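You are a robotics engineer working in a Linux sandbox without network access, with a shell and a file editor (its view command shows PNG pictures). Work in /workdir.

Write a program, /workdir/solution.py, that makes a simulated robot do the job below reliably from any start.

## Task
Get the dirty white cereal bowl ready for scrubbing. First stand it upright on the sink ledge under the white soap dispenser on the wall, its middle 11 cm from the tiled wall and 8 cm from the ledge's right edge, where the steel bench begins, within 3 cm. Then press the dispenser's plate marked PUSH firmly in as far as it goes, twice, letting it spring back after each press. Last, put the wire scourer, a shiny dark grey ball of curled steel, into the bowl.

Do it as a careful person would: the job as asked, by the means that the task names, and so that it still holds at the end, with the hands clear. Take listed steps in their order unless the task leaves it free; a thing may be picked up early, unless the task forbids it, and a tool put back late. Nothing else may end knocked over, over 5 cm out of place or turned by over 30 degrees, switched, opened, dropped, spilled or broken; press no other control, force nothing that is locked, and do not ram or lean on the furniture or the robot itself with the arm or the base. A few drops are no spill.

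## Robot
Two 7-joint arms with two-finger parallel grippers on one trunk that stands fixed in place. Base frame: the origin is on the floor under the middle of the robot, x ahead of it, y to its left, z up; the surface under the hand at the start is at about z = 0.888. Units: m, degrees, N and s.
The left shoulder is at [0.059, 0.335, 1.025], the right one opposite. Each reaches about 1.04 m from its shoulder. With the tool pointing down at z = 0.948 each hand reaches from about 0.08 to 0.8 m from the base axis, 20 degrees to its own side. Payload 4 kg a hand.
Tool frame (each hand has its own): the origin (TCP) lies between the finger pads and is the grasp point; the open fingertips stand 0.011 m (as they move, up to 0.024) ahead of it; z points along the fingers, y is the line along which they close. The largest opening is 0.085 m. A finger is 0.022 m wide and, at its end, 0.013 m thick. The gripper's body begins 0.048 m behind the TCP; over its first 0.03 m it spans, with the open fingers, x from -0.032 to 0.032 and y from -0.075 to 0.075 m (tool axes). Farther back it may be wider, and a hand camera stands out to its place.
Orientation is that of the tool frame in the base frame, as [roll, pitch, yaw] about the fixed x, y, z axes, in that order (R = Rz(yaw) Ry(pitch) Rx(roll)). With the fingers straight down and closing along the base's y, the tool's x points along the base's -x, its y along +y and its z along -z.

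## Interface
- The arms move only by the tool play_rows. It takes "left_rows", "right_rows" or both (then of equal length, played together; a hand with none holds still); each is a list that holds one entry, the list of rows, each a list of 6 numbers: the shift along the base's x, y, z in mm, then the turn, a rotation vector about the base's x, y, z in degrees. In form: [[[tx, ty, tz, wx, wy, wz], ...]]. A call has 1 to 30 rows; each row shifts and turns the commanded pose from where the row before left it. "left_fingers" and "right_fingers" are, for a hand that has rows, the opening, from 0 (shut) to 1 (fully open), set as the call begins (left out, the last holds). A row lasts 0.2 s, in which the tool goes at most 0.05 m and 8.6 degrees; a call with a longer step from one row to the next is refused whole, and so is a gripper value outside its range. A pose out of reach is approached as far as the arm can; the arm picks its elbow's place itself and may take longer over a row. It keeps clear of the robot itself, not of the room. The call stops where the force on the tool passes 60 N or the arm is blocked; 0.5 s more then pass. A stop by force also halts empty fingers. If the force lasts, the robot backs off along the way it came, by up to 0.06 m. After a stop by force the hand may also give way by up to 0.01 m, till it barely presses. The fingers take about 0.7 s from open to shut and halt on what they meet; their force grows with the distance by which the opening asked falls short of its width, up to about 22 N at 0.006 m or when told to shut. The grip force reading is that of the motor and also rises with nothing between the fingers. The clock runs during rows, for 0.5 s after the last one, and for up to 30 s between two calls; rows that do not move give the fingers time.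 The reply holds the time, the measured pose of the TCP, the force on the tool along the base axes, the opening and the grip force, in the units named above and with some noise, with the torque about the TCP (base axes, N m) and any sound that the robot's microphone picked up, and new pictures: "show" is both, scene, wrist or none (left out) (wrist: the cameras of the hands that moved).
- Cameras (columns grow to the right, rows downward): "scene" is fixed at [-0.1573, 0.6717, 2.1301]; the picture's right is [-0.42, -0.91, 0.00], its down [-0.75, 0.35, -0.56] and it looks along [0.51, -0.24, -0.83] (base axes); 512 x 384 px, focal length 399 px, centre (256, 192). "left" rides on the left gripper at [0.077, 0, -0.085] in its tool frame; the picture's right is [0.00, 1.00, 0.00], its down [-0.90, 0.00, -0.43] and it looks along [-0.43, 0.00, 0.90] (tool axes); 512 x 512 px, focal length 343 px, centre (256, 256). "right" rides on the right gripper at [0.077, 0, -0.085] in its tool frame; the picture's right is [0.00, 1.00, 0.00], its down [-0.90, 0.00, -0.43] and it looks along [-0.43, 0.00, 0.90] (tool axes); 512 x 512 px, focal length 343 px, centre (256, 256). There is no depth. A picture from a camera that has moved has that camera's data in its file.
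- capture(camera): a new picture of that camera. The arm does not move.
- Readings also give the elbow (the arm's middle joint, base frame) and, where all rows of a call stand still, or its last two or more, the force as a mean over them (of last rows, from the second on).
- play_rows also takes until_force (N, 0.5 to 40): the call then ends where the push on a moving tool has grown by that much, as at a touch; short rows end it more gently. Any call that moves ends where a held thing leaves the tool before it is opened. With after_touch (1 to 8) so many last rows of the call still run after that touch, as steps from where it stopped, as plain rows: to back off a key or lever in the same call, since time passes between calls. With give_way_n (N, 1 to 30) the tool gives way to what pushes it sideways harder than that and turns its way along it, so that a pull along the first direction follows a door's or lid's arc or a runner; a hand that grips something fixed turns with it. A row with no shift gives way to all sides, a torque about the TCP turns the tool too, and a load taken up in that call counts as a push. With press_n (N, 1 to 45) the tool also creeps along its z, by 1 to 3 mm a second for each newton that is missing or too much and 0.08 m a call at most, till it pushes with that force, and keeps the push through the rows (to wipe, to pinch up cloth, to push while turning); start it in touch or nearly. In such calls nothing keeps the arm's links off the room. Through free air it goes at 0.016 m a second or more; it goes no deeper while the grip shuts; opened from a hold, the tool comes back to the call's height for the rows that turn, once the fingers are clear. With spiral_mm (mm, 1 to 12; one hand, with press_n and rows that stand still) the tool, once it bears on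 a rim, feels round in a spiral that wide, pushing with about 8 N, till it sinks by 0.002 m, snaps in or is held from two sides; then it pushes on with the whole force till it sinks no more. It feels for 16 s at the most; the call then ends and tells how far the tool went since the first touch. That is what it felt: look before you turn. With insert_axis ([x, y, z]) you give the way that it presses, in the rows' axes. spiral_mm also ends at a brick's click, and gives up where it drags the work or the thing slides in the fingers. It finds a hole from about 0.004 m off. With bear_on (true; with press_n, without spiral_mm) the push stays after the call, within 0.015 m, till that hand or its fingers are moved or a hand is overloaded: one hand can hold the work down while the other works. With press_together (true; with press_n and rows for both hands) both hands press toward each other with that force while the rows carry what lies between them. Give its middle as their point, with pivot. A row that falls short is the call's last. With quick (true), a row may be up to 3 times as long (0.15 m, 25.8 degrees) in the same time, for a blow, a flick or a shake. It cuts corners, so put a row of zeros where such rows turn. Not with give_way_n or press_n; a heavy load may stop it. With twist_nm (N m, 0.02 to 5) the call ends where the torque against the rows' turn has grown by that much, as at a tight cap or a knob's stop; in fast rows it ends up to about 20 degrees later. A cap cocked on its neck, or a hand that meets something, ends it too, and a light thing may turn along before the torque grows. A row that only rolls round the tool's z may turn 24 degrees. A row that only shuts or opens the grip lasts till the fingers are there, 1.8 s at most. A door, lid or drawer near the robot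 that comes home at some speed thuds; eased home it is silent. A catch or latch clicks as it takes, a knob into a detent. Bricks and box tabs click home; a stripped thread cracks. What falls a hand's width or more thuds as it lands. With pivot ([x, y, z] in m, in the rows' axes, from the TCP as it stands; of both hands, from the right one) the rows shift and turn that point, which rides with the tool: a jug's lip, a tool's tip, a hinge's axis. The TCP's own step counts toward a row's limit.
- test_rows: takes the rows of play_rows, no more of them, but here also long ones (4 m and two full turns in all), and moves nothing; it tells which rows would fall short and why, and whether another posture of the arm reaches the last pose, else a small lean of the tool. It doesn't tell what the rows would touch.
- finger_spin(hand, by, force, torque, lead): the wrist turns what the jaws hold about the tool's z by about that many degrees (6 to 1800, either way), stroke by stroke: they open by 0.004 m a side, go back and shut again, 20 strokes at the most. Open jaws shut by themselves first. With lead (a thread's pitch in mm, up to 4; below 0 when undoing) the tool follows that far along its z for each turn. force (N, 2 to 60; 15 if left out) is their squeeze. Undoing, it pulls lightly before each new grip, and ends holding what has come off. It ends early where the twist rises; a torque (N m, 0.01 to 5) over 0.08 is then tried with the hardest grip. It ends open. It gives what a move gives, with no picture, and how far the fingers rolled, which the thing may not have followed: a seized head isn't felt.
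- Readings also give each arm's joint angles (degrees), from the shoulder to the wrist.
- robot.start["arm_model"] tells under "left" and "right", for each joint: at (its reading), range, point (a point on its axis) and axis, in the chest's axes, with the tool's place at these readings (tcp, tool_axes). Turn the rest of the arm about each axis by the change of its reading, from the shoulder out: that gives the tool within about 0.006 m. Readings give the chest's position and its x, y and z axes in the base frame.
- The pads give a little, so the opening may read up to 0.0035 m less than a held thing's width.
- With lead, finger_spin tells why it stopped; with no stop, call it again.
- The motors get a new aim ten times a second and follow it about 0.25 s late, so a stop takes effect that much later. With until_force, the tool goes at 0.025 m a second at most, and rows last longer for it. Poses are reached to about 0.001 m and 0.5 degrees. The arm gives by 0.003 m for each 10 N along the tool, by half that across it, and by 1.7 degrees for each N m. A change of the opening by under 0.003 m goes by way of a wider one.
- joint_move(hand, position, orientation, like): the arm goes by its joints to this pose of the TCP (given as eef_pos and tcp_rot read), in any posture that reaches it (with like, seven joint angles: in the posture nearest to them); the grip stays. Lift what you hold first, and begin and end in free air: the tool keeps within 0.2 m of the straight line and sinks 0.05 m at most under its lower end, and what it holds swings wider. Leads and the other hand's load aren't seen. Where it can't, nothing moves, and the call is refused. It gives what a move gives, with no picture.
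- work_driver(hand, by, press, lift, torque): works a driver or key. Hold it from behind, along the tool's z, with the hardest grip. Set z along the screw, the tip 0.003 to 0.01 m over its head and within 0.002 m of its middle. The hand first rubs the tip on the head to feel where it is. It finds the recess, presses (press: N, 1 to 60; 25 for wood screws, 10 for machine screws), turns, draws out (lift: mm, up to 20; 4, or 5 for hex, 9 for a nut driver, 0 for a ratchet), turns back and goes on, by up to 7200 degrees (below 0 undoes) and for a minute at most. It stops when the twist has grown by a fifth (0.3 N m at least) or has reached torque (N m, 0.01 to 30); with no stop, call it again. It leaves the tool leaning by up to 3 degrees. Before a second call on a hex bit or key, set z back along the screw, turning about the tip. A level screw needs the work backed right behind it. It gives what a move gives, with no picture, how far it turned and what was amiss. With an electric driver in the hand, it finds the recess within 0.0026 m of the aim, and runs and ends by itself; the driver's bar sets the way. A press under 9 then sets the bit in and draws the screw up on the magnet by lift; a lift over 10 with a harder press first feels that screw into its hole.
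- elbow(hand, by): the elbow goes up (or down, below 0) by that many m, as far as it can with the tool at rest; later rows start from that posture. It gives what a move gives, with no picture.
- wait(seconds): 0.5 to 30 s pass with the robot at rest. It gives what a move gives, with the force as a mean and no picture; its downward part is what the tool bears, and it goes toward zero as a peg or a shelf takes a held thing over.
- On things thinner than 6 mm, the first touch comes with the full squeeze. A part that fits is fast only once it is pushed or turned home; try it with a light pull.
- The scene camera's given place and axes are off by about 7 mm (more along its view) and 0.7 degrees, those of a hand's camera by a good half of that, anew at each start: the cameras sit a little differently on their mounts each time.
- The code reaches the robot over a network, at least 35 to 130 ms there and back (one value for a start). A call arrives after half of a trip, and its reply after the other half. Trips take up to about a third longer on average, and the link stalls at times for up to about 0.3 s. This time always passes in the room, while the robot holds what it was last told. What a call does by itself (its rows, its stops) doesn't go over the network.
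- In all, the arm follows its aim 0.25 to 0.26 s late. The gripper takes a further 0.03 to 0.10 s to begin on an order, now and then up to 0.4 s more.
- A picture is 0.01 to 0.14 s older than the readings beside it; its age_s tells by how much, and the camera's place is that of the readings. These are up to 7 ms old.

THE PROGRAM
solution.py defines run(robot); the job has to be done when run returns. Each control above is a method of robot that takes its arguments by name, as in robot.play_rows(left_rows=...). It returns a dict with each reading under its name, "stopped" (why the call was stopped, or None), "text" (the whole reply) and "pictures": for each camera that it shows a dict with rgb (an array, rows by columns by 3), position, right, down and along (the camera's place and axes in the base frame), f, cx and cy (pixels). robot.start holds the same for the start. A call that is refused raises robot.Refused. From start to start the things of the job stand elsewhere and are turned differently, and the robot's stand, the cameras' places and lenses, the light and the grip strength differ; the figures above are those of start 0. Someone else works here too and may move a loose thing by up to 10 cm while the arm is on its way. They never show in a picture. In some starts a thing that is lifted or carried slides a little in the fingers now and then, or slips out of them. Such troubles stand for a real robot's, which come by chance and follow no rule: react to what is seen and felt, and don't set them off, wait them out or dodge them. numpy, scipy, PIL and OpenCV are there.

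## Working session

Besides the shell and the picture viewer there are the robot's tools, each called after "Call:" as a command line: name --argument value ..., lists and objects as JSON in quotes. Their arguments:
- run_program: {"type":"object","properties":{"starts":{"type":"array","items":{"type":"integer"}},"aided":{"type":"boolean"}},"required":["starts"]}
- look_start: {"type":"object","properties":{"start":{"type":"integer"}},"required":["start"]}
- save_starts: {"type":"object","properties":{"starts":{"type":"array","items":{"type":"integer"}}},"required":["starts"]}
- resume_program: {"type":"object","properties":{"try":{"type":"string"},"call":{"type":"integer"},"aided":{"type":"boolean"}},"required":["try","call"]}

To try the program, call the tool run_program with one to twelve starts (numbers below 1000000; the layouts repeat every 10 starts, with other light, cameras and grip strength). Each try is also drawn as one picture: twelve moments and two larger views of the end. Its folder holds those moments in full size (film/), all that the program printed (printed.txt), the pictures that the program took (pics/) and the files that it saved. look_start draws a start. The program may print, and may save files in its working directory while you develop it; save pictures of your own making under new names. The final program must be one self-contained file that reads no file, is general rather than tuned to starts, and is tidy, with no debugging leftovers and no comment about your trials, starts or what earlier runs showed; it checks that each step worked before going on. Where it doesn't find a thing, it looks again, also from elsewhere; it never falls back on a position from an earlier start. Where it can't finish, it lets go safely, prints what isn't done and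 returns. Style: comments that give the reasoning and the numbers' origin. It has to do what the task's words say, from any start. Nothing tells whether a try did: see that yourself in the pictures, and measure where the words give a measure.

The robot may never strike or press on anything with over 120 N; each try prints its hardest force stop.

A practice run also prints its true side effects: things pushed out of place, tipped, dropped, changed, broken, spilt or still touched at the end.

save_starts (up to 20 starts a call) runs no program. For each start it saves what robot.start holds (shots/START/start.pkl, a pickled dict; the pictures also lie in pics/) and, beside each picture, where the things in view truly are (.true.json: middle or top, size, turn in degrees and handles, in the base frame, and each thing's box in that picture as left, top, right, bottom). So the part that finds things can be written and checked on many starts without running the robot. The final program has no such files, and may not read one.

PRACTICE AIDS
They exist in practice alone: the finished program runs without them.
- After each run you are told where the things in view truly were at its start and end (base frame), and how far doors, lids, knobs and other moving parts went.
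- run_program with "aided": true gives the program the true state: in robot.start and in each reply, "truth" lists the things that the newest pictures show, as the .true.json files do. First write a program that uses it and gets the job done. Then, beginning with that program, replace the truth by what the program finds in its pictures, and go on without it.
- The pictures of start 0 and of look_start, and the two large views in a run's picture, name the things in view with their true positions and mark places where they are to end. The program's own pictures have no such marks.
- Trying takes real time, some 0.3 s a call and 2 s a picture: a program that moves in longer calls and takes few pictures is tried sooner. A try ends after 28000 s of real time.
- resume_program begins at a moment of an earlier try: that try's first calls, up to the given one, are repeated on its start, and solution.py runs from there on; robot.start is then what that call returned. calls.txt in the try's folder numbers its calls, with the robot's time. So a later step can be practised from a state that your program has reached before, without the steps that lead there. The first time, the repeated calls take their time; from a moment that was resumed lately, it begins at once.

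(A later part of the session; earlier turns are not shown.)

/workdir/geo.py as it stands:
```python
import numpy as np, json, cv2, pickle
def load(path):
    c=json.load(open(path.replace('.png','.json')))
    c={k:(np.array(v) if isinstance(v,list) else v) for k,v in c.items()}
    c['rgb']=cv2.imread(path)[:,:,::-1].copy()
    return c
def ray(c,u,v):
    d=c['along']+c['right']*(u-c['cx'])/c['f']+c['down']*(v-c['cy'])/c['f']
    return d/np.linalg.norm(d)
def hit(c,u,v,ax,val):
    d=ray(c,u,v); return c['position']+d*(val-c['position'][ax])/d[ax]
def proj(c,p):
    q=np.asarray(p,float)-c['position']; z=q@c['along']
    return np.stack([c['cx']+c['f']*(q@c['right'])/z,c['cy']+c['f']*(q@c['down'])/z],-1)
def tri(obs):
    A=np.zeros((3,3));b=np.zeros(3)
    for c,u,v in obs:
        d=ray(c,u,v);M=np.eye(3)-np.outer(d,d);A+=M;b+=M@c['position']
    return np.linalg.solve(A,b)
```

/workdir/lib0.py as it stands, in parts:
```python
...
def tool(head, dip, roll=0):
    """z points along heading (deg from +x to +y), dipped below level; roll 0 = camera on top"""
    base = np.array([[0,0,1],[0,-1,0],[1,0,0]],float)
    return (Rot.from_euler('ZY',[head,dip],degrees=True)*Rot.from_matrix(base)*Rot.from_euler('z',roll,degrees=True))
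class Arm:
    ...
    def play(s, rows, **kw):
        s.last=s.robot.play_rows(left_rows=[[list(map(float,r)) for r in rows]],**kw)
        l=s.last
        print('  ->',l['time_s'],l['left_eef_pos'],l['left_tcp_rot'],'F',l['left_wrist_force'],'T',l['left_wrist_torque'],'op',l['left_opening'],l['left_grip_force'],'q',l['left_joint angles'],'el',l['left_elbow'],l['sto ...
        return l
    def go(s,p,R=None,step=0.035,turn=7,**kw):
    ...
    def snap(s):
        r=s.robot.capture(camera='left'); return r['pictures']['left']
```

Call:
run_program --starts '[0]' --aided true

```text
start 0: the program ran to its end; ended at 23 s after 28 calls; force stops 0; side effects: none; picture: runs/003_start0/film.png
truly, at the start (base frame, m): cereal bowl middle [0.38, 0.395, 0.914], turned -90.0 degrees; sink ledge top [0.54, 0.395, 0.88], turned -90.0 degrees; dish soap dispenser push pad middle [0.802, 0.36, 1.172], slid to -0.0 (shut 0.0, open 0.012); wire scourer middle [0.77, 1.032, 0.905]; dish brush middle [0.528, -0.33, 0.908], turned 86.0 degrees; teaspoon middle [0.48, -0.435, 0.895], turned -88.0 degrees; ramekin middle [0.595, -0.1, 0.935], turned -90.0 degrees; sponge middle [0.69, -0.25, 0.904]; spoon middle [0.48, 0.02, 0.897], turned -86.0 degrees; dinner plate middle [0.71, -0.48, 0.9], turned -90.0 degrees; top drawer middle [0.354, -0.542, 0.732], slid to 0.0 (shut 0.0, open 0.42)
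truly, at the end (base frame, m): cereal bowl middle [0.375, 0.383, 0.914], turned -83.0 degrees; sink ledge top [0.54, 0.395, 0.88], turned -90.0 degrees; dish soap dispenser push pad middle [0.802, 0.36, 1.172], slid to -0.0 (shut 0.0, open 0.012); wire scourer middle [0.77, 1.032, 0.905]; cream cleaner bottle middle [0.811, 0.904, 1.028], turned -18.0 degrees; scouring pad middle [0.811, 0.972, 0.894]; scouring pad middle [0.831, 0.993, 0.919]; microfibre cloth middle [0.69, 1.102, 0.902]; wad of empty wrappers middle [0.82, 1.071, 0.912]; empty descaler sachet middle [0.814, 1.101, 0.962]; cream cleaner flip lid middle [0.799, 0.936, 1.166], turned to 150.0 degrees (shut 0.0, open 165.0); tap lever middle [0.75, 0.688, 0.979], turned to 0.0 degrees (shut 0.0, open 38.0); tap heat knob middle [0.808, 0.714, 0.946], turned to -0.0 degrees (shut 0.0, open 60.0); dish brush middle [0.528, -0.33, 0.908], turned 86.0 degrees; tap spout middle [0.729, 0.77, 1.199], turned to 0.0 degrees (shut -55.0, open 55.0); teaspoon middle [0.48, -0.435, 0.895], turned -88.0 degrees
truly, parts that move: dish soap dispenser push pad slides from 0 (shut) to 12 (open) mm: -0 at the start, -0 to -0 on the way, -0 at the end; top drawer slides from 0 (shut) to 420 (open) mm: 0 at the start, 0 to 0 on the way, 0 at the end; spray trigger turns from 0 (shut) to 20 (open) degrees: -0 at the start, -0 to -0 on the way, -0 at the end; tap lever turns from 0 (shut) to 38 (open) degrees: 0 at the start, 0 to 0 on the way, 0 at the end; tap spout turns from -55 (shut) to 55 (open) degrees: 0 at the start, 0 to 0 on the way, 0 at the end; tap heat knob turns from 0 (shut) to 60 (open) degrees: -0 at the start, -0 to -0 on the way, -0 at the end; cream cleaner flip lid turns from 0 (shut) to 165 (open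) degrees: 150 at the start, 150 to 150 on the way, 150 at the end
0], 'now': -0.0, 'shut_open': [0.0, 0.012]}, {'name': 'wire scourer', 'centre': [0.77, 1.032, 0.905], 'corners': [[0.798, 1.009, 0.899], [0.795, 1.063, 0.892], [0.746, 1.064, 0.909], [0.756, 0.995, 0.901]], 'top_z': 0.931}, {'name': 'cream cleaner bottle', 'centre': [0.811, 0.904, 1.028], 'size': [0.083, 0.057, 0.296], 'yaw': -18.0, 'tilt': 0, 'foot_top_z': [0.88, 1.176]}, {'name': 'scouring pad', 'centre': [0.811, 0.972, 0.894], 'corners': [[0.847, 0.951, 0.894], [0.844, 1.0, 0.885], [0.777, 0.999, 0.899], [0.775, 0.946, 0.887]], 'top_z': 0.907}, {'name': 'scouring pad', 'centre': [0.831, 0.993, 0.919], 'corners': [[0.861, 1.031, 0.917], [0.815, 1.04, 0.919], [0.8, 0.955, 0.92], [0.847, 0.948, 0.918]], 'top_z': 0.937}, {'name': 'microfibre cloth', 'centre': [0.69, 1.102, 0.902], 'corners': [[0.748, 1.14, 0.902], [0.613, 1.148, 0.911], [0.593, 1.129, 0.908], [0.735, 1.042, 0.874]], 'top_z': 0.954}, {'name': 'wad of empty wrappers', 'centre': [0.82, 1.071, 0.912], 'corners': [[0.875, 1.056, 0.911], [0.761, 1.111, 0.91], [0.752, 1.094, 0.909], [0.868, 1.038, 0.909]], 'top_z': 0.958}, {'name': 'empty descaler sachet', 'centre': [0.814, 1.101, 0.962], 'corners': [[0.878, 1.099, 0.983], [0.782, 1.15, 0.982], [0.768, 1.099, 0.93], [0.841, 1.053, 0.962]], 'top_z': 0.991}, {'name': 'cream cleaner flip lid', 'centre': [0.799, 0.936, 1.166], 'handles': [[0.795, 0.948, 1.172]], 'moves': 'turns', 'axis': [-0.94, -0.34, 0.0], 'pivot': [0.805, 0.919, 1.167], 'now': 150.0, 'shut_open': [0.0, 165.0]}, {'name': 'tap lever', 'centre': [0.75, 0.688, 0.979], 'handles': [[0.74, 0.685, 0.984]], 'moves': 'turns', 'axis': [0.49, 0.0, 0.87], 'pivot': [0.808, 0.708, 0.946], 'now': 0.0, 'shut_open': [0.0, 38.0]}, {'name': 'tap heat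 knob', 'centre': [0.808, 0.714, 0.946], 'handles': [[0.808, 0.715, 0.946]], 'moves': 'turns', 'axis': [0.0, 1.0, 0.0], 'pivot': [0.808, 0.779, 0.946], 'now': -0.0, 'shut_open': [0.0, 60.0]}, {'name': 'dish brush', 'centre': [0.528, -0.33, 0.908], 'size': [0.25, 0.05, 0.039], 'yaw': 86.0, 'tilt': 0, 'foot_top_z': [0.888, 0.927], 'handles': [[0.524, -0.395, 0.901]]}, {'name': 'tap spout', 'centre': [0.729, 0.77, 1.199], 'handles': [[0.64, 0.76, 1.175]], 'moves': 'turns', 'axis': [0.0, 0.0, 1.0], 'pivot': [0.808, 0.779, 0.88], 'now': 0.0, 'shut_open': [-55.0, 55.0]}, {'name': 'teaspoon', 'centre': [0.48, -0.435, 0.895], 'size': [0.14, 0.029, 0.014], 'yaw': -88.0, 'tilt': 0, 'foot_top_z': [0.888, 0.902], 'handles': [[0.479, -0.416, 0.895]]}], 'pictures': {}}
```

```bash
cd /workdir; ls runs/003_start0 runs/003_start0/pics; cut -c1-330 runs/003_start0/printed.txt | grep -v '^truth' | head -70; cat runs/003_start0/calls.txt | cut -c1-150 | head -30; python3 -c "
import cv2,numpy as np,glob
f=sorted(glob.glob('/workdir/runs/003_start0/pics/*left.png')); print(f)
ims=[cv2.imread(x) for x in f][-8:]
cv2.imwrite(f'/workdir/tmp/l0.png',np.vstack([np.hstack(ims[:4]),np.hstack(ims[4:])]))
"
```

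```text
runs/003_start0:
calls.txt
film
film.png
pics
printed.txt
solution.py

runs/003_start0/pics:
000_left.json
000_left.png
000_right.json
000_right.png
000_scene.json
000_scene.png
004_left.json
004_left.png
006_left.json
006_left.png
009_left.json
009_left.png
011_left.json
011_left.png
013_left.json
013_left.png
016_left.json
016_left.png
018_left.json
018_left.png
020_left.json
020_left.png
021_scene.json
021_scene.png
  -> 5.5 [0.3479, 0.4171, 1.1792] [179.9, 0.3, -0.2] F [0.3, -0.4, -0.3] T [0.02, -0.01, 0.02] op 0.0851 0.1 q [-14.3, -1.3, 2.7, 83.4, 0.0, 98.2, 17.2] el [0.0513, 0.3317, 1.4441] None
time_s: 5.5
left_eef_pos: [0.3479, 0.4171, 1.1792]
left_tcp_rot: [179.9, 0.3, -0.2]
left_wrist_force: [0.3, -0.4, -0.3]
left_wrist_torque: [0.02, -0.01, 0.02]
left_opening: 0.0851
left_grip_force: 0.1
left_joint angles: [-14.3, -1.3, 2.7, 83.4, 0.0, 98.2, 17.2]
left_elbow: [0.0513, 0.3317, 1.4441]
right_eef_pos: [0.3738, -0.3353, 1.1294]
right_tcp_rot: [180.0, 0.0, -180.0]
right_wrist_force: [0.3, -1.0, 0.1]
right_wrist_torque: [0.02, 0.01, 0.0]
right_opening: 0.0853
right_grip_force: 0.0
right_joint angles: [-70.3, 25.2, -101.7, 89.8, 24.8, 95.1, 149.8]
right_elbow: [0.1043, -0.4976, 1.4079]
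left joints allow a turn about the tool's z of: [150.0, -190.0]
chest position: [-0.0003, 0.0, 1.0247]
chest axes: [[1.0, 0.0, 0.0], [0.0, 1.0, 0.0], [0.0, 0.0, 1.0]]
  -> 7.3 [0.4997, 0.3806, 1.1507] [-179.9, -40.0, 0.2] F [-0.6, -0.4, -0.6] T [-0.02, 0.03, -0.01] op 0.0851 0.1 q [-11.3, -8.8, 0.6, 108.5, -11.2, 41.4, 17.5] el [-0.0027, 0.3211, 1.4427] None
  -> 9.7 [0.551, 0.3797, 1.1697] [179.5, -80.4, 0.4] F [0.3, 0.8, -0.8] T [0.0, -0.02, -0.05] op 0.0851 0.1 q [72.7, -23.4, 68.6, 140.7, -15.2, -35.8, 33.0] el [0.0212, 0.4878, 1.4121] None
  -> 11.4 [0.679, 0.3596, 1.1684] [150.1, -89.9, 30.1] F [-0.3, -0.1, 0.5] T [0.02, 0.01, 0.0] op 0.0851 0.1 q [121.0, -36.4, 107.8, 128.5, -9.4, -56.8, 39.8] el [0.1984, 0.5325, 1.3658] None
  -> 13.6 [0.6807, 0.4213, 1.1008] [-0.1, -60.0, 159.9] F [0.3, -0.2, 0.1] T [0.02, 0.03, -0.01] op 0.0851 0.0 q [107.2, -100.2, 98.0, 113.7, 71.9, -39.1, 36.0] el [0.1934, 0.7212, 0.9571] None
  -> 15.6 [0.5951, 0.435, 1.124] [40.8, -81.3, 142.6] F [0.1, -0.8, 0.2] T [0.02, 0.03, 0.01] op 0.0851 0.0 q [108.7, -56.2, 104.5, 145.1, 6.9, -77.6, 46.1] el [0.1824, 0.6499, 1.2633] None
  -> 18.4 [0.4998, 0.7504, 1.1019] [179.8, -65.3, 45.1] F [0.2, -0.7, -0.2] T [0.01, 0.06, -0.02] op 0.0851 0.1 q [94.1, -16.2, 131.8, 119.8, -31.4, -20.3, 38.2] el [0.0855, 0.4398, 1.4303] None
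  -> 20.4 [0.6211, 0.8846, 1.0275] [-179.2, -64.9, 44.3] F [0.1, 0.0, -0.2] T [-0.02, -0.01, -0.03] op 0.0851 0.0 q [114.0, -42.1, 148.4, 90.9, -37.2, -19.7, 53.3] el [0.1891, 0.5796, 1.342] None
  -> 21.9 [0.6796, 0.9443, 0.9791] [179.7, -64.8, 45.3] F [-0.2, -0.1, 0.6] T [0.01, 0.02, 0.02] op 0.0851 0.0 q [120.6, -54.1, 154.9, 72.7, -41.4, -13.9, 58.4] el [0.2494, 0.616, 1.2738] None
taken
dict_keys(['stopped', 'text', 'taken', 'truth', 'pictures'])
30 20 {'stopped': None, 'text': 'every row is in reach', 'every row is in reach': '', 'truth': [{'name': 'cereal bowl', 'centre': [0.375, 0.383, 0.914], 'size': [0.15, 0.148, 0.068], 'yaw': -83.0, 'tilt': 0, 'foot_top_z': [0.88, 0.948]}, {'name': 'sink ledge', 'top': [0.54, 0.395, 0.88], 'size': [0.14, 0.54], 'yaw': -90.0}, {'na
45 20 {'stopped': None, 'text': 'every row is in reach', 'every row is in reach': '', 'truth': [{'name': 'cereal bowl', 'centre': [0.375, 0.383, 0.914], 'size': [0.15, 0.148, 0.068], 'yaw': -83.0, 'tilt': 0, 'foot_top_z': [0.88, 0.948]}, {'name': 'sink ledge', 'top': [0.54, 0.395, 0.88], 'size': [0.14, 0.54], 'yaw': -90.0}, {'na
30 25 {'stopped': None, 'text': 'every row is in reach', 'every row is in reach': '', 'truth': [{'name': 'cereal bowl', 'centre': [0.375, 0.383, 0.914], 'size': [0.15, 0.148, 0.068], 'yaw': -83.0, 'tilt': 0, 'foot_top_z': [0.88, 0.948]}, {'name': 'sink ledge', 'top': [0.54, 0.395, 0.88], 'size': [0.14, 0.54], 'yaw': -90.0}, {'na
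45 25 {'stopped': None, 'text': 'every row is in reach', 'every row is in reach': '', 'truth': [{'name': 'cereal bowl', 'centre': [0.375, 0.383, 0.914], 'size': [0.15, 0.148, 0.068], 'yaw': -83.0, 'tilt': 0, 'foot_top_z': [0.88, 0.948]}, {'name': 'sink ledge', 'top': [0.54, 0.395, 0.88], 'size': [0.14, 0.54], 'yaw': -90.0}, {'na
30 30 {'stopped': None, 'text': 'left hand would fall short: row 1 (row 1: joint 3, 4 at its end (1 is at the shoulder); short by 0.007 m and 1.0 degrees; no clear posture reaches the last pose from here)', 'left hand would fall short': 'row 1 (row 1: joint 3, 4 at its end (1 is at the shoulder); short by 0.007 m and 1.0 degrees
45 30 {'stopped': None, 'text': 'every row is in reach', 'every row is in reach': '', 'truth': [{'name': 'cereal bowl', 'centre': [0.375, 0.383, 0.914], 'size': [0.15, 0.148, 0.068], 'yaw': -83.0, 'tilt': 0, 'foot_top_z': [0.88, 0.948]}, {'name': 'sink ledge', 'top': [0.54, 0.395, 0.88], 'size': [0.14, 0.54], 'yaw': -90.0}, {'na
30 35 {'stopped': None, 'text': 'left hand would fall short: row 1 (row 1: joint 3, 4 at its end (1 is at the shoulder); short by 0.019 m and 2.0 degrees; no clear posture reaches the last pose from here)', 'left hand would fall short': 'row 1 (row 1: joint 3, 4 at its end (1 is at the shoulder); short by 0.019 m and 2.0 degrees
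45 35 {'stopped': None, 'text': 'left hand would fall short: row 1 (row 1: joint 7 at its end (1 is at the shoulder); short by 0.012 m and 1.0 degrees; no clear posture reaches the last pose from here)', 'left hand would fall short': 'row 1 (row 1: joint 7 at its end (1 is at the shoulder); short by 0.012 m and 1.0 degrees; no c
30 40 {'stopped': None, 'text': 'left hand would fall short: row 1 (row 1: joint 3, 4 at its end (1 is at the shoulder); short by 0.03 m and 4.0 degrees; no clear posture reaches the last pose from here)', 'left hand would fall short': 'row 1 (row 1: joint 3, 4 at its end (1 is at the shoulder); short by 0.03 m and 4.0 degrees; 
45 40 {'stopped': None, 'text': 'left hand would fall short: row 1 (row 1: joint 7 at its end (1 is at the shoulder); short by 0.025 m and 3.0 degrees; no clear posture reaches the last pose from here)', 'left hand would fall short': 'row 1 (row 1: joint 7 at its end (1 is at the shoulder); short by 0.025 m and 3.0 degrees; no c
1 5.5 s play_rows
2 7.3 s play_rows
3 7.4 s capture
4 9.7 s play_rows
5 9.8 s capture
6 11.4 s play_rows
7 11.5 s capture
8 13.6 s play_rows
9 13.7 s capture
10 15.6 s play_rows
11 15.7 s capture
12 18.4 s play_rows
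13 18.5 s capture
14 20.4 s play_rows
15 20.4 s capture
16 21.9 s play_rows
17 21.9 s capture
18 22.0 s capture
19 22.0 s test_rows
20 22.1 s test_rows
21 22.1 s test_rows
22 22.2 s test_rows
23 22.3 s test_rows
24 22.3 s test_rows
25 22.4 s test_rows
26 22.4 s test_rows
27 22.5 s test_rows
28 22.5 s test_rows
['/workdir/runs/003_start0/pics/000_left.png', '/workdir/runs/003_start0/pics/004_left.png', '/workdir/runs/003_start0/pics/006_left.png', '/workdir/runs/003_start0/pics/009_left.png', '/workdir/runs/003_start0/pics/011_left.png', '/workdir/runs/003_start0/pics/013_left.png', '/workdir/runs/003_start0/pics/016_left.png', '/workdir/runs/003_start0/pics/018_left.png', '/workdir/runs/003_start0/pics/020_left.png']
```

View /workdir/tmp/l0.png

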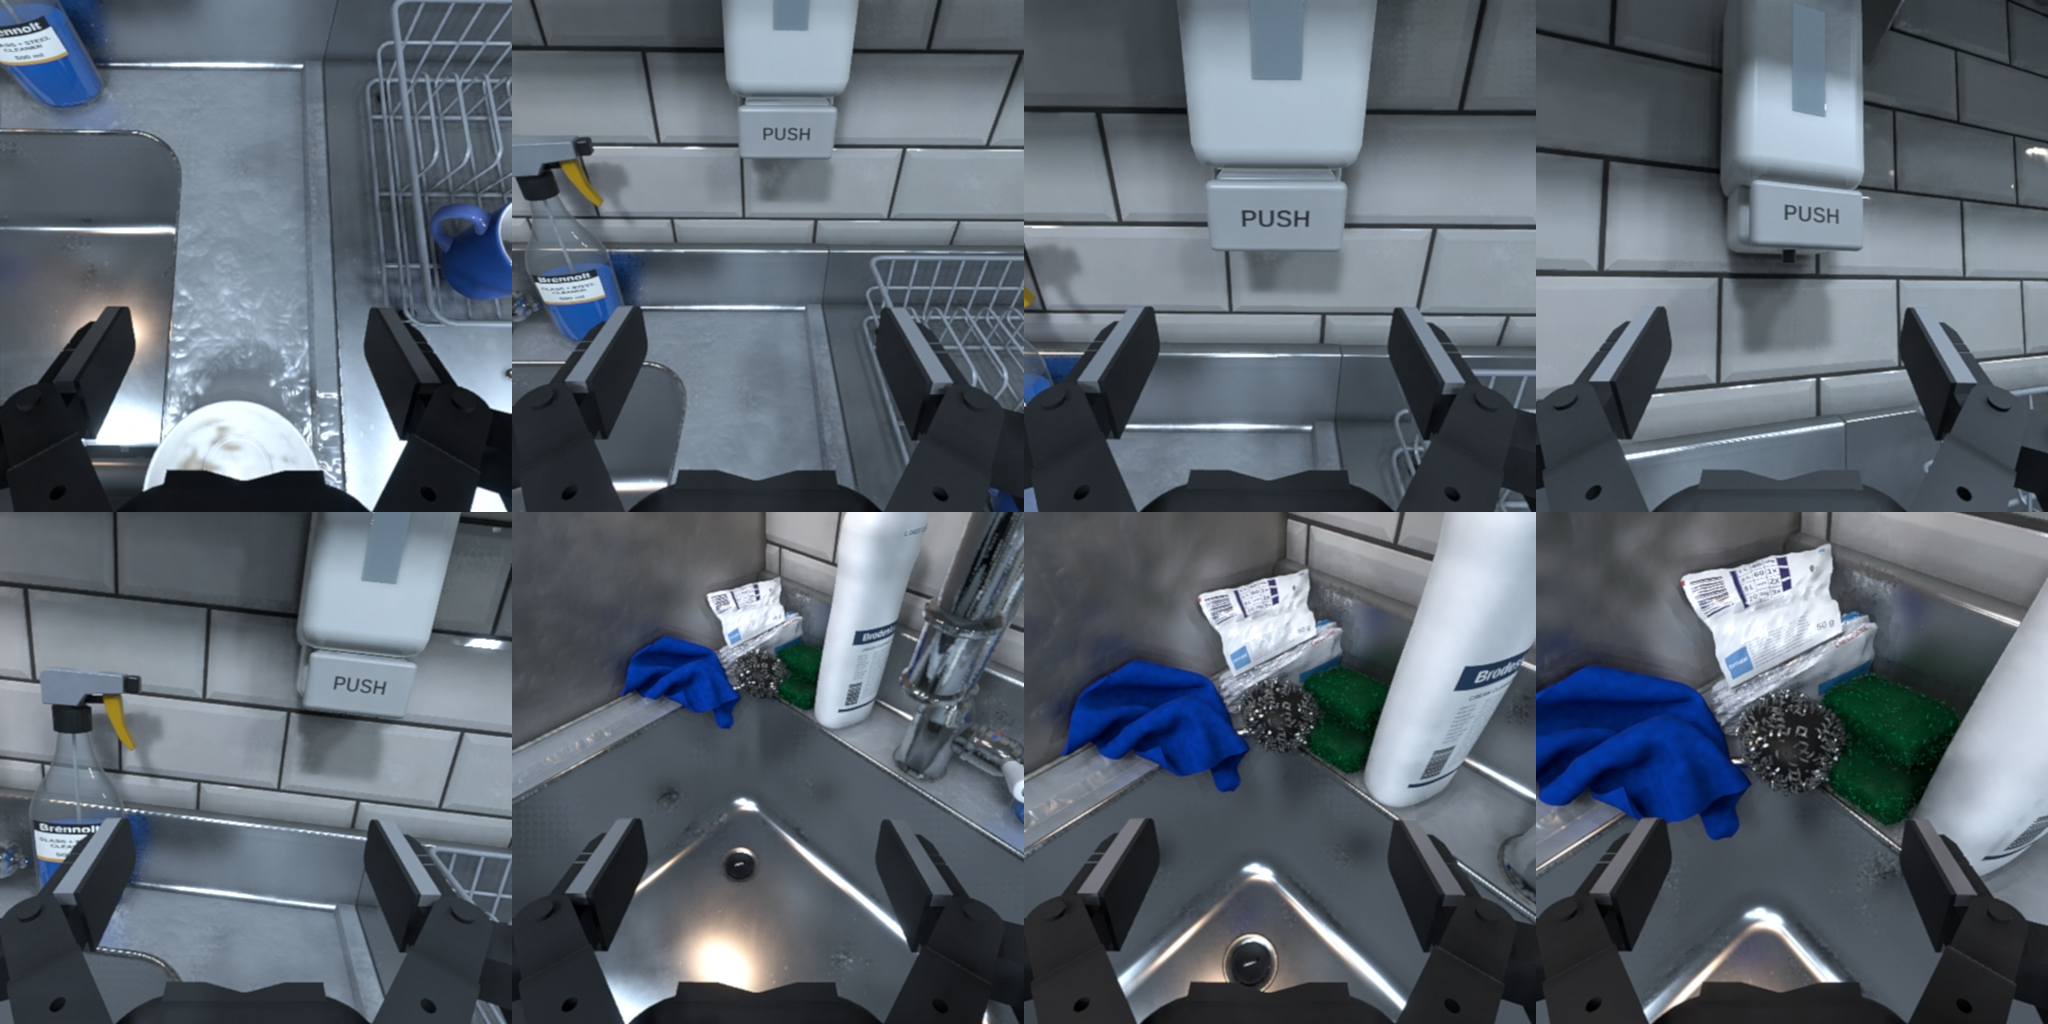

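View /workdir/runs/003_start0/film.png

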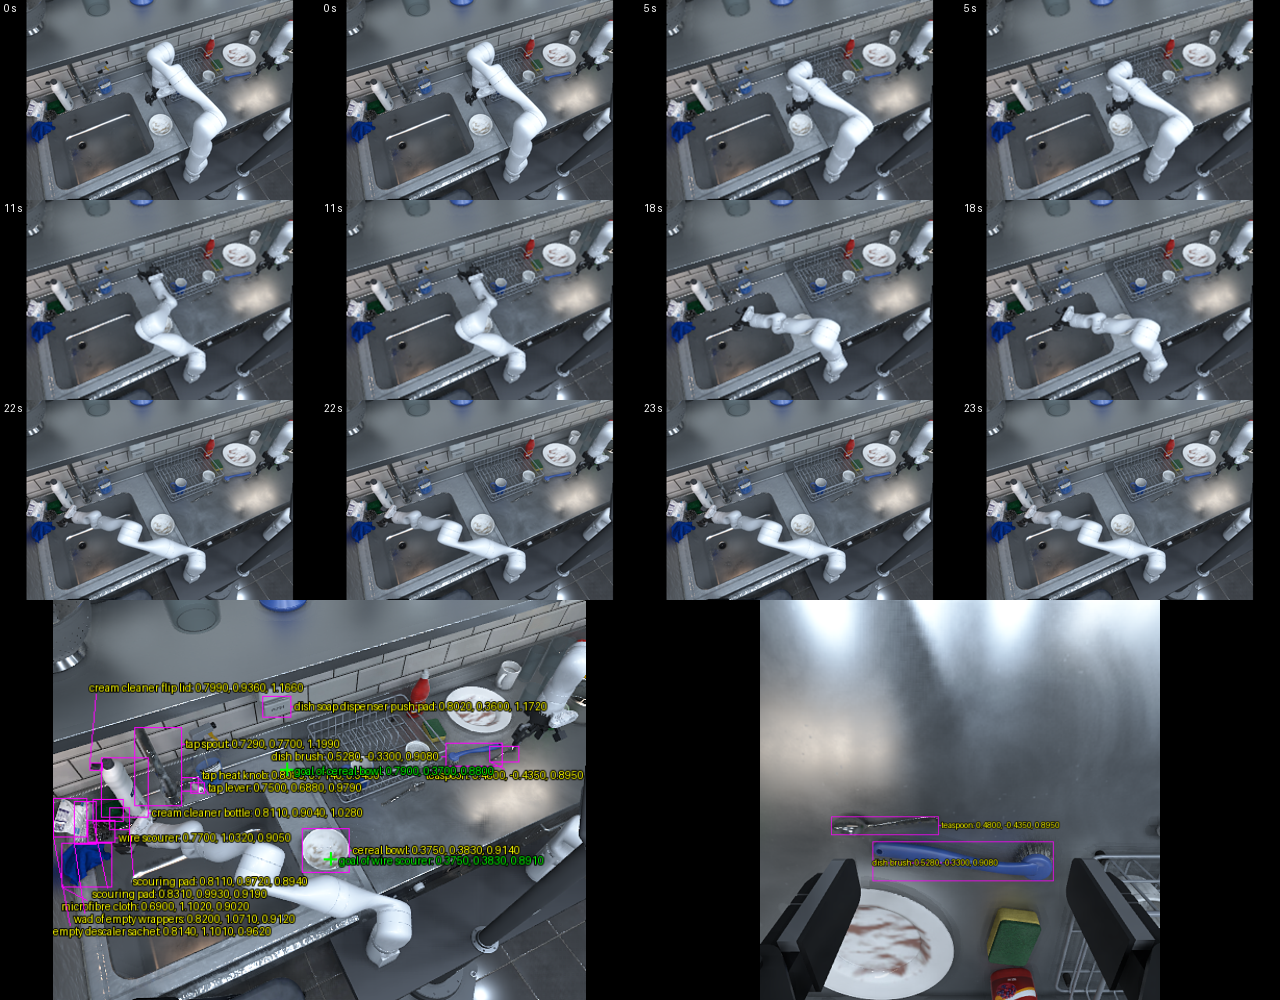

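```bash
cd /workdir
python3 -c "
from geo import *
R='runs/003_start0/pics/'
def ortho(c,z,x0,x1,y0,y1,s):
    xs=np.arange(x1,x0,-s); ys=np.arange(y1,y0,-s)
    X,Y=np.meshgrid(xs,ys,indexing='ij')
    uv=proj(c,np.stack([X,Y,np.full_like(X,z)],-1)).astype(np.float32)
    im=cv2.remap(c['rgb'],uv[...,0],uv[...,1],cv2.INTER_CUBIC)
    for x in np.arange(np.ceil(x0/.05)*.05,x1,.05):
        r=int((x1-x)/s); im[r,::4]=(255,255,0); cv2.putText(im,f'{x:.2f}',(0,r-2),0,.4,(255,255,0))
    for y in np.arange(np.ceil(y0/.05)*.05,y1,.05):
        r=min(int((y1-y)/s),im.shape[1]-1); im[::4,r]=(255,255,0); cv2.putText(im,f'{y:.2f}',(r+2,12),0,.4,(255,255,0))
    return im
c=load(R+'020_left.png'); c2=load(R+'018_left.png')
a=cv2.resize(c['rgb'][60:380,90:450],(900,800),interpolation=cv2.INTER_CUBIC)
b=ortho(c2,0.88,0.6,0.92,0.82,1.15,0.0004)[:800]
cv2.imwrite('tmp/a.png',np.hstack([a,b])[:,:,::-1])
"
```

```text
(no output)
```

View /workdir/tmp/a.png

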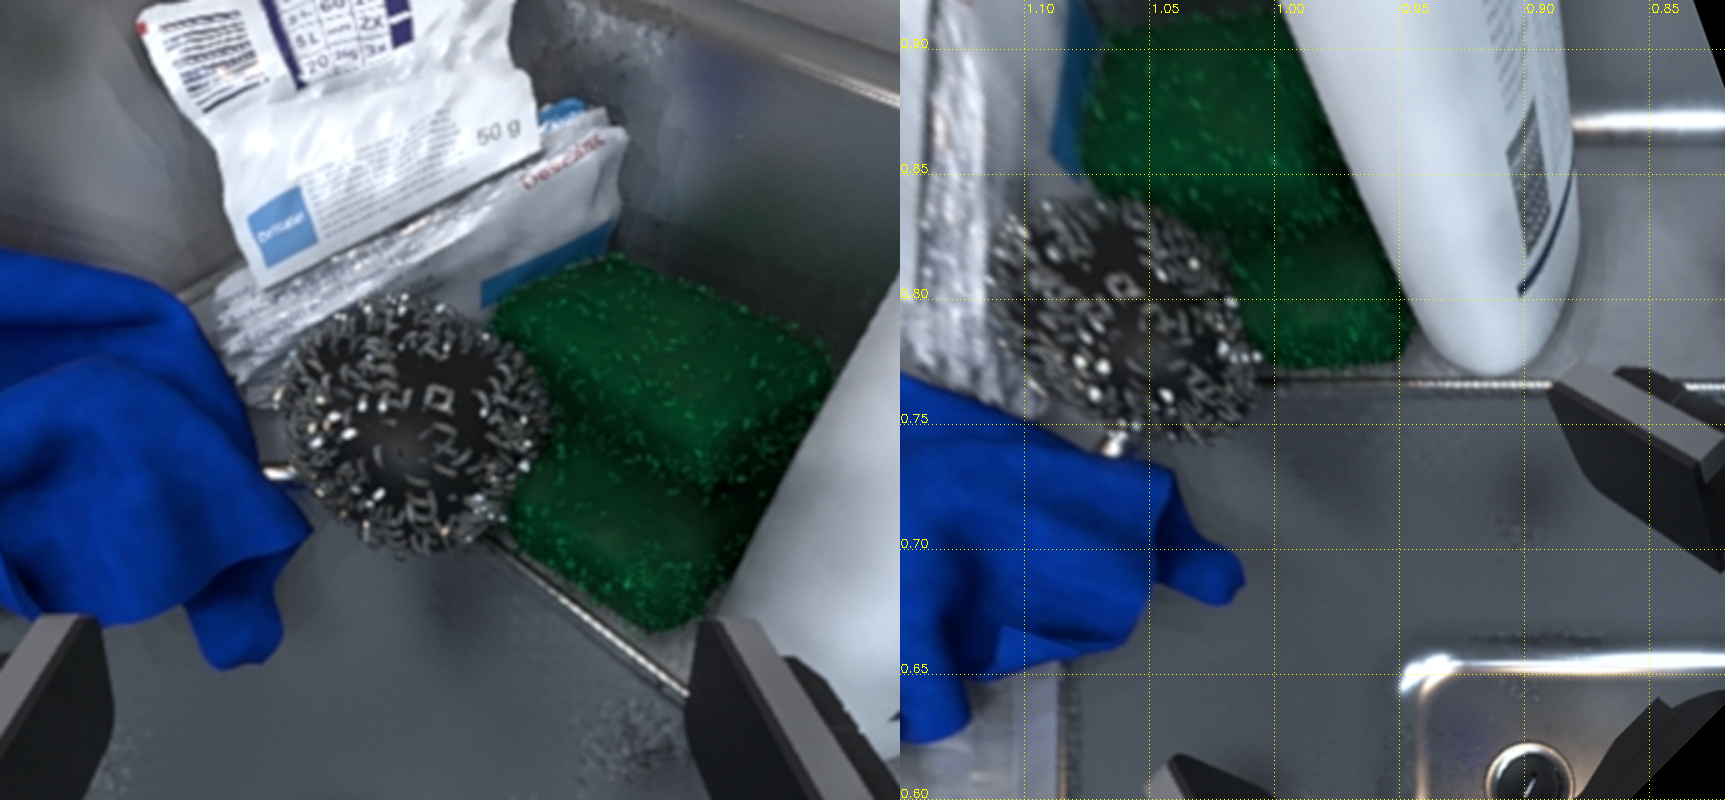

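```bash
cd /workdir; cat lib0.py > solution.py; cat >> solution.py <<'EOF'
def T(r,name):
    for t in r['truth']:
        if t['name']==name: return t
def show(r,*names):
    for t in r['truth']:
        if any(n in t['name'] for n in names): print('     TRUE',{k:v for k,v in t.items() if k in('name','centre','tilt','yaw','now','top_z','foot_top_z')})
def rim_tool(az,tilt):
    e=np.array([np.cos(np.radians(az)),np.sin(np.radians(az)),0]); t=np.radians(tilt)
    z=-e*np.sin(t)-np.array([0,0,np.cos(t)]); x=np.array([e[1],-e[0],0])
    return Rot.from_matrix(np.c_[x,np.cross(z,x),z]),e
def run(robot):
    a=Arm(robot)
    pad=np.array(T(robot.start,'dish soap dispenser push pad')['handles'][0]); off=pad-[0.796,0.36,1.17]
    q7=robot.start['left_joint angles'][6]
    sg=1 if q7<0 else -1
    a.play([[0,0,-100/24,0,0,-sg*7.5]]*24)
    a.go([0.50,0.25,1.17],tool(0,30)); a.snap()
    a.go([0.55,0.42,1.20],tool(0,25)); a.snap()
    b=np.array(T(a.last,'cereal bowl')['centre'])
    az=120 if b[0]<0.5 else 170
    R,e=rim_tool(az,20)
    g=np.r_[b[:2],0.936]+e*0.069
    a.go(g-R.apply([0,0,0.10]),R,left_fingers=0.55); a.snap()
    show(a.last,'bowl')
    b=np.array(T(a.last,'cereal bowl')['centre']); g=np.r_[b[:2],0.936]+e*0.069
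    a.go(g-R.apply([0,0,0.04]),R)
    a.go(g,R,step=0.01,until_force=8)
    a.play([[0]*6]*5,left_fingers=0,show='both'); show(a.last,'bowl')
    a.go(g+[0,0,0.025],step=0.008)
    a.play([[0]*6]*5,show='both'); show(a.last,'bowl')
    goal=np.array([0.79,0.37,0.936])+off
    R,e=rim_tool(170,20); g=goal+e*0.069
    a.go(g+[0,0,0.025],R,step=0.02,turn=4,show='both'); show(a.last,'bowl')
    a.go(g-[0,0,0.01],step=0.003,until_force=4)
    a.play([[0]*6]*3,show='both'); show(a.last,'bowl')
    a.play([[0]*6]*5,left_fingers=0.5); show(a.last,'bowl')
    a.go(g-R.apply([0,0,0.08]),R,show='both'); show(a.last,'bowl')
    a.go(np.array([0.66,0.37,1.10])+off,tool(0,35),show='wrist')
    a.go(pad-[0.11,0,0],tool(0,0),show='wrist')
    a.go(pad-[0.045,0,0],tool(0,0),left_fingers=0,show='wrist')
    a.go(pad-[0.01,0,0],step=0.002,until_force=2); show(a.last,'push')
    for i in range(12):
        a.play([[2,0,0,0,0,0],[0]*6,[0]*6,[0]*6]); show(a.last,'push')
        if a.last['left_wrist_force'][0]<-45 or a.last['left_wrist_force'][0]>45: break
    print(a.last['text'])
    a.go(pad-[0.045,0,0]); show(a.last,'push')
    a.go(pad-[0.12,0,0],show='both')
    a.go(np.array([0.50,0.45,1.12])+off,tool(20,35),left_fingers=1)
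    a.go(np.array([0.50,0.78,1.08])+off,tool(45,27),show='wrist')
    s=np.array(T(a.last,'wire scourer')['centre'])
    R=tool(40,26,-12); g=s+[0,0,0.010]-R.apply([0,0,0.004])
    a.go(g-R.apply([0,0,0.14]),R,show='wrist')
    a.go(g-R.apply([0,0,0.06]),R,show='wrist')
    a.go(g,R,step=0.005,until_force=6,show='both'); show(a.last,'scour','cloth','bottle','wrapper','sachet')
    a.play([[0]*6]*5,left_fingers=0,show='wrist'); show(a.last,'scour','cloth','bottle','wrapper','sachet')
    a.go(g+[0,0,0.03]-R.apply([0,0,0.02]),step=0.008,show='wrist'); show(a.last,'scour','cloth','bottle','wrapper','sachet')
    a.go(np.array([0.50,0.78,1.02])+off,tool(45,27),show='wrist')
    a.go(np.array([0.55,0.42,1.02])+off,tool(10,50),show='wrist')
    a.go(goal+[0,0,0.08],tool(0,55),show='wrist')
    a.go(goal+[0,0,0.0],step=0.006,until_force=4,show='wrist');show(a.last,'wire','bowl')
    a.play([[0]*6]*5,left_fingers=0.9,show='wrist')
    a.go(goal+[-0.06,0,0.11],show='both');show(a.last,'wire','bowl')
EOF
cat > mont.py <<'EOF'
import cv2,numpy as np,glob,sys
# usage: mont.py rundir camera cols [first last | list]
d,cam,cols=sys.argv[1],sys.argv[2],int(sys.argv[3])
f=sorted(glob.glob(f'{d}/pics/*{cam}.png'))
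if len(sys.argv)>4: f=[f[i] for i in eval(sys.argv[4])]
sc=float(sys.argv[5]) if len(sys.argv)>5 else 1
ims=[]
for x in f:
    im=cv2.resize(cv2.imread(x),None,fx=sc,fy=sc,interpolation=cv2.INTER_AREA); cv2.putText(im,x.split('/')[-1][:3],(4,16),0,.55,(0,255,255),2); ims.append(im)
while len(ims)%cols: ims.append(ims[0]*0)
cv2.imwrite('/workdir/tmp/m.png',np.vstack([np.hstack(ims[i:i+cols]) for i in range(0,len(ims),cols)]))
print(len(f))
EOF
```

```text
(no output)
```

Call:
run_program --starts '[0]' --aided true

```text
start 0: the program ran to its end; ended at 95 s after 48 calls; force stops 0; side effects: none; picture: runs/004_start0/film.png
truly, at the start (base frame, m): cereal bowl middle [0.38, 0.395, 0.914], turned -90.0 degrees; sink ledge top [0.54, 0.395, 0.88], turned -90.0 degrees; dish soap dispenser push pad middle [0.802, 0.36, 1.172], slid to -0.0 (shut 0.0, open 0.012); wire scourer middle [0.77, 1.032, 0.905]; dish brush middle [0.528, -0.33, 0.908], turned 86.0 degrees; teaspoon middle [0.48, -0.435, 0.895], turned -88.0 degrees; ramekin middle [0.595, -0.1, 0.935], turned -90.0 degrees; sponge middle [0.69, -0.25, 0.904]; spoon middle [0.48, 0.02, 0.897], turned -86.0 degrees; dinner plate middle [0.71, -0.48, 0.9], turned -90.0 degrees; top drawer middle [0.354, -0.542, 0.732], slid to 0.0 (shut 0.0, open 0.42)
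truly, at the end (base frame, m): cereal bowl middle [0.793, 0.369, 0.914], turned -40.0 degrees; sink ledge top [0.54, 0.395, 0.88], turned -90.0 degrees; dish soap dispenser push pad middle [0.802, 0.36, 1.172], slid to -0.0 (shut 0.0, open 0.012); wire scourer middle [0.786, 0.373, 0.915]; spray trigger middle [0.834, 0.583, 1.112], turned to -0.0 degrees (shut 0.0, open 20.0); dish brush middle [0.528, -0.33, 0.908], turned 86.0 degrees; mug middle [0.595, 0.16, 0.959], turned 60.0 degrees; spray head middle [0.83, 0.607, 1.023], turned -80.0 degrees; spray bottle middle [0.826, 0.628, 0.998], turned -80.0 degrees; teaspoon middle [0.48, -0.435, 0.895], turned -88.0 degrees; tap lever middle [0.75, 0.688, 0.979], turned to 0.0 degrees (shut 0.0, open 38.0); dish rack middle [0.675, 0.04, 0.951], turned -90.0 degrees; tap heat knob middle [0.808, 0.714, 0.946], turned to -0.0 degrees (shut 0.0, open 60.0); ramekin middle [0.595, -0.1, 0.935], turned -90.0 degrees; sponge middle [0.69, -0.25, 0.904]; spoon middle [0.48, 0.02, 0.897], turned -86.0 degrees
truly, parts that move: dish soap dispenser push pad slides from 0 (shut) to 12 (open) mm: -0 at the start, -0 to 12 on the way, -0 at the end; top drawer slides from 0 (shut) to 420 (open) mm: 0 at the start, 0 to 0 on the way, 0 at the end; spray trigger turns from 0 (shut) to 20 (open) degrees: -0 at the start, -0 to -0 on the way, -0 at the end; tap spout turns from -55 (shut) to 55 (open) degrees: 0 at the start, 0 to 0 on the way, 0 at the end; tap lever turns from 0 (shut) to 38 (open) degrees: 0 at the start, 0 to 0 on the way, 0 at the end; tap heat knob turns from 0 (shut) to 60 (open) degrees: -0 at the start, -0 to -0 on the way, -0 at the end; cream cleaner flip lid turns from 0 (shut) to 165 (open) degrees: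 150 at the start, 150 to 150 on the way, 150 at the end
{'name': 'cream cleaner bottle', 'centre': [0.811, 0.904, 1.028], 'yaw': -18.0, 'tilt': 0, 'foot_top_z': [0.88, 1.176]}
  -> 79.2 [0.7544, 1.0178, 0.9537] [157.0, -61.6, 65.5] F [-0.4, -0.5, -0.8] T [0.0, -0.04, 0.01] op 0.0165 16.7 q [-49.5, 70.8, -10.8, 33.9, -4.5, 12.2, 4.4] el [0.3151, 0.6359, 1.1655] None
     TRUE {'name': 'wire scourer', 'centre': [0.765, 1.024, 0.939], 'top_z': 0.968}
     TRUE {'name': 'scouring pad', 'centre': [0.84, 0.995, 0.919], 'top_z': 0.937}
     TRUE {'name': 'wad of empty wrappers', 'centre': [0.822, 1.077, 0.912], 'top_z': 0.958}
     TRUE {'name': 'scouring pad', 'centre': [0.821, 0.972, 0.894], 'top_z': 0.907}
     TRUE {'name': 'microfibre cloth', 'centre': [0.696, 1.096, 0.9], 'top_z': 0.953}
     TRUE {'name': 'empty descaler sachet', 'centre': [0.807, 1.125, 0.923], 'top_z': 0.958}
     TRUE {'name': 'cream cleaner bottle', 'centre': [0.811, 0.904, 1.028], 'yaw': -18.0, 'tilt': 0, 'foot_top_z': [0.88, 1.176]}
  -> 82.2 [0.4999, 0.7811, 1.0196] [179.5, -63.0, 45.7] F [0.1, 0.2, 0.9] T [-0.01, -0.01, 0.03] op 0.0165 16.5 q [-52.2, 23.6, -7.5, 119.7, -2.6, -26.2, 4.9] el [0.1563, 0.4644, 1.4116] None
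  -> 85.0 [0.549, 0.4204, 1.0201] [-179.8, -40.0, 9.5] F [0.5, 1.0, -0.1] T [-0.02, -0.01, -0.04] op 0.0161 16.4 q [-15.3, 6.3, -4.6, 120.1, -1.0, 13.7, 2.2] el [0.1045, 0.3464, 1.442] None
  -> 87.2 [0.7895, 0.371, 1.0169] [179.7, -36.7, 0.4] F [-6.6, 1.8, 0.1] T [-0.2, -0.84, -0.05] op 0.0161 17.0 q [-7.8, 36.4, -6.0, 72.2, 1.7, 34.9, 2.8] el [0.307, 0.3684, 1.3608] None
  -> 91.2 [0.7911, 0.367, 0.9359] [-179.8, -35.2, 0.0] F [0.1, -0.3, 2.4] T [-0.02, 0.02, 0.0] op 0.0161 16.6 q [-6.5, 41.6, -4.7, 77.3, 2.5, 26.0, 1.9] el [0.3364, 0.3693, 1.3386] None
     TRUE {'name': 'cereal bowl', 'centre': [0.793, 0.369, 0.914], 'yaw': -40.0, 'tilt': 0, 'foot_top_z': [0.88, 0.948]}
     TRUE {'name': 'wire scourer', 'centre': [0.795, 0.366, 0.917], 'top_z': 0.951}
  -> 93.3 [0.7917, 0.3673, 0.9347] [-179.7, -35.0, 0.0] F [-0.1, 0.5, -0.5] T [0.01, 0.0, 0.0] op 0.0767 0.1 q [-6.4, 41.9, -4.7, 76.9, 2.5, 26.4, 2.0] el [0.338, 0.3674, 1.3374] None
  -> 94.7 [0.7289, 0.3706, 1.0454] [-179.7, -34.9, 0.0] F [1.0, 0.1, -0.6] T [-0.03, -0.02, 0.01] op 0.0767 0.2 q [-8.6, 27.8, -6.2, 80.5, 1.4, 36.9, 3.1] el [0.254, 0.3618, 1.3964] None
     TRUE {'name': 'cereal bowl', 'centre': [0.793, 0.369, 0.914], 'yaw': -40.0, 'tilt': 0, 'foot_top_z': [0.88, 0.948]}
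     TRUE {'name': 'wire scourer', 'centre': [0.786, 0.373, 0.915], 'top_z': 0.943}
```

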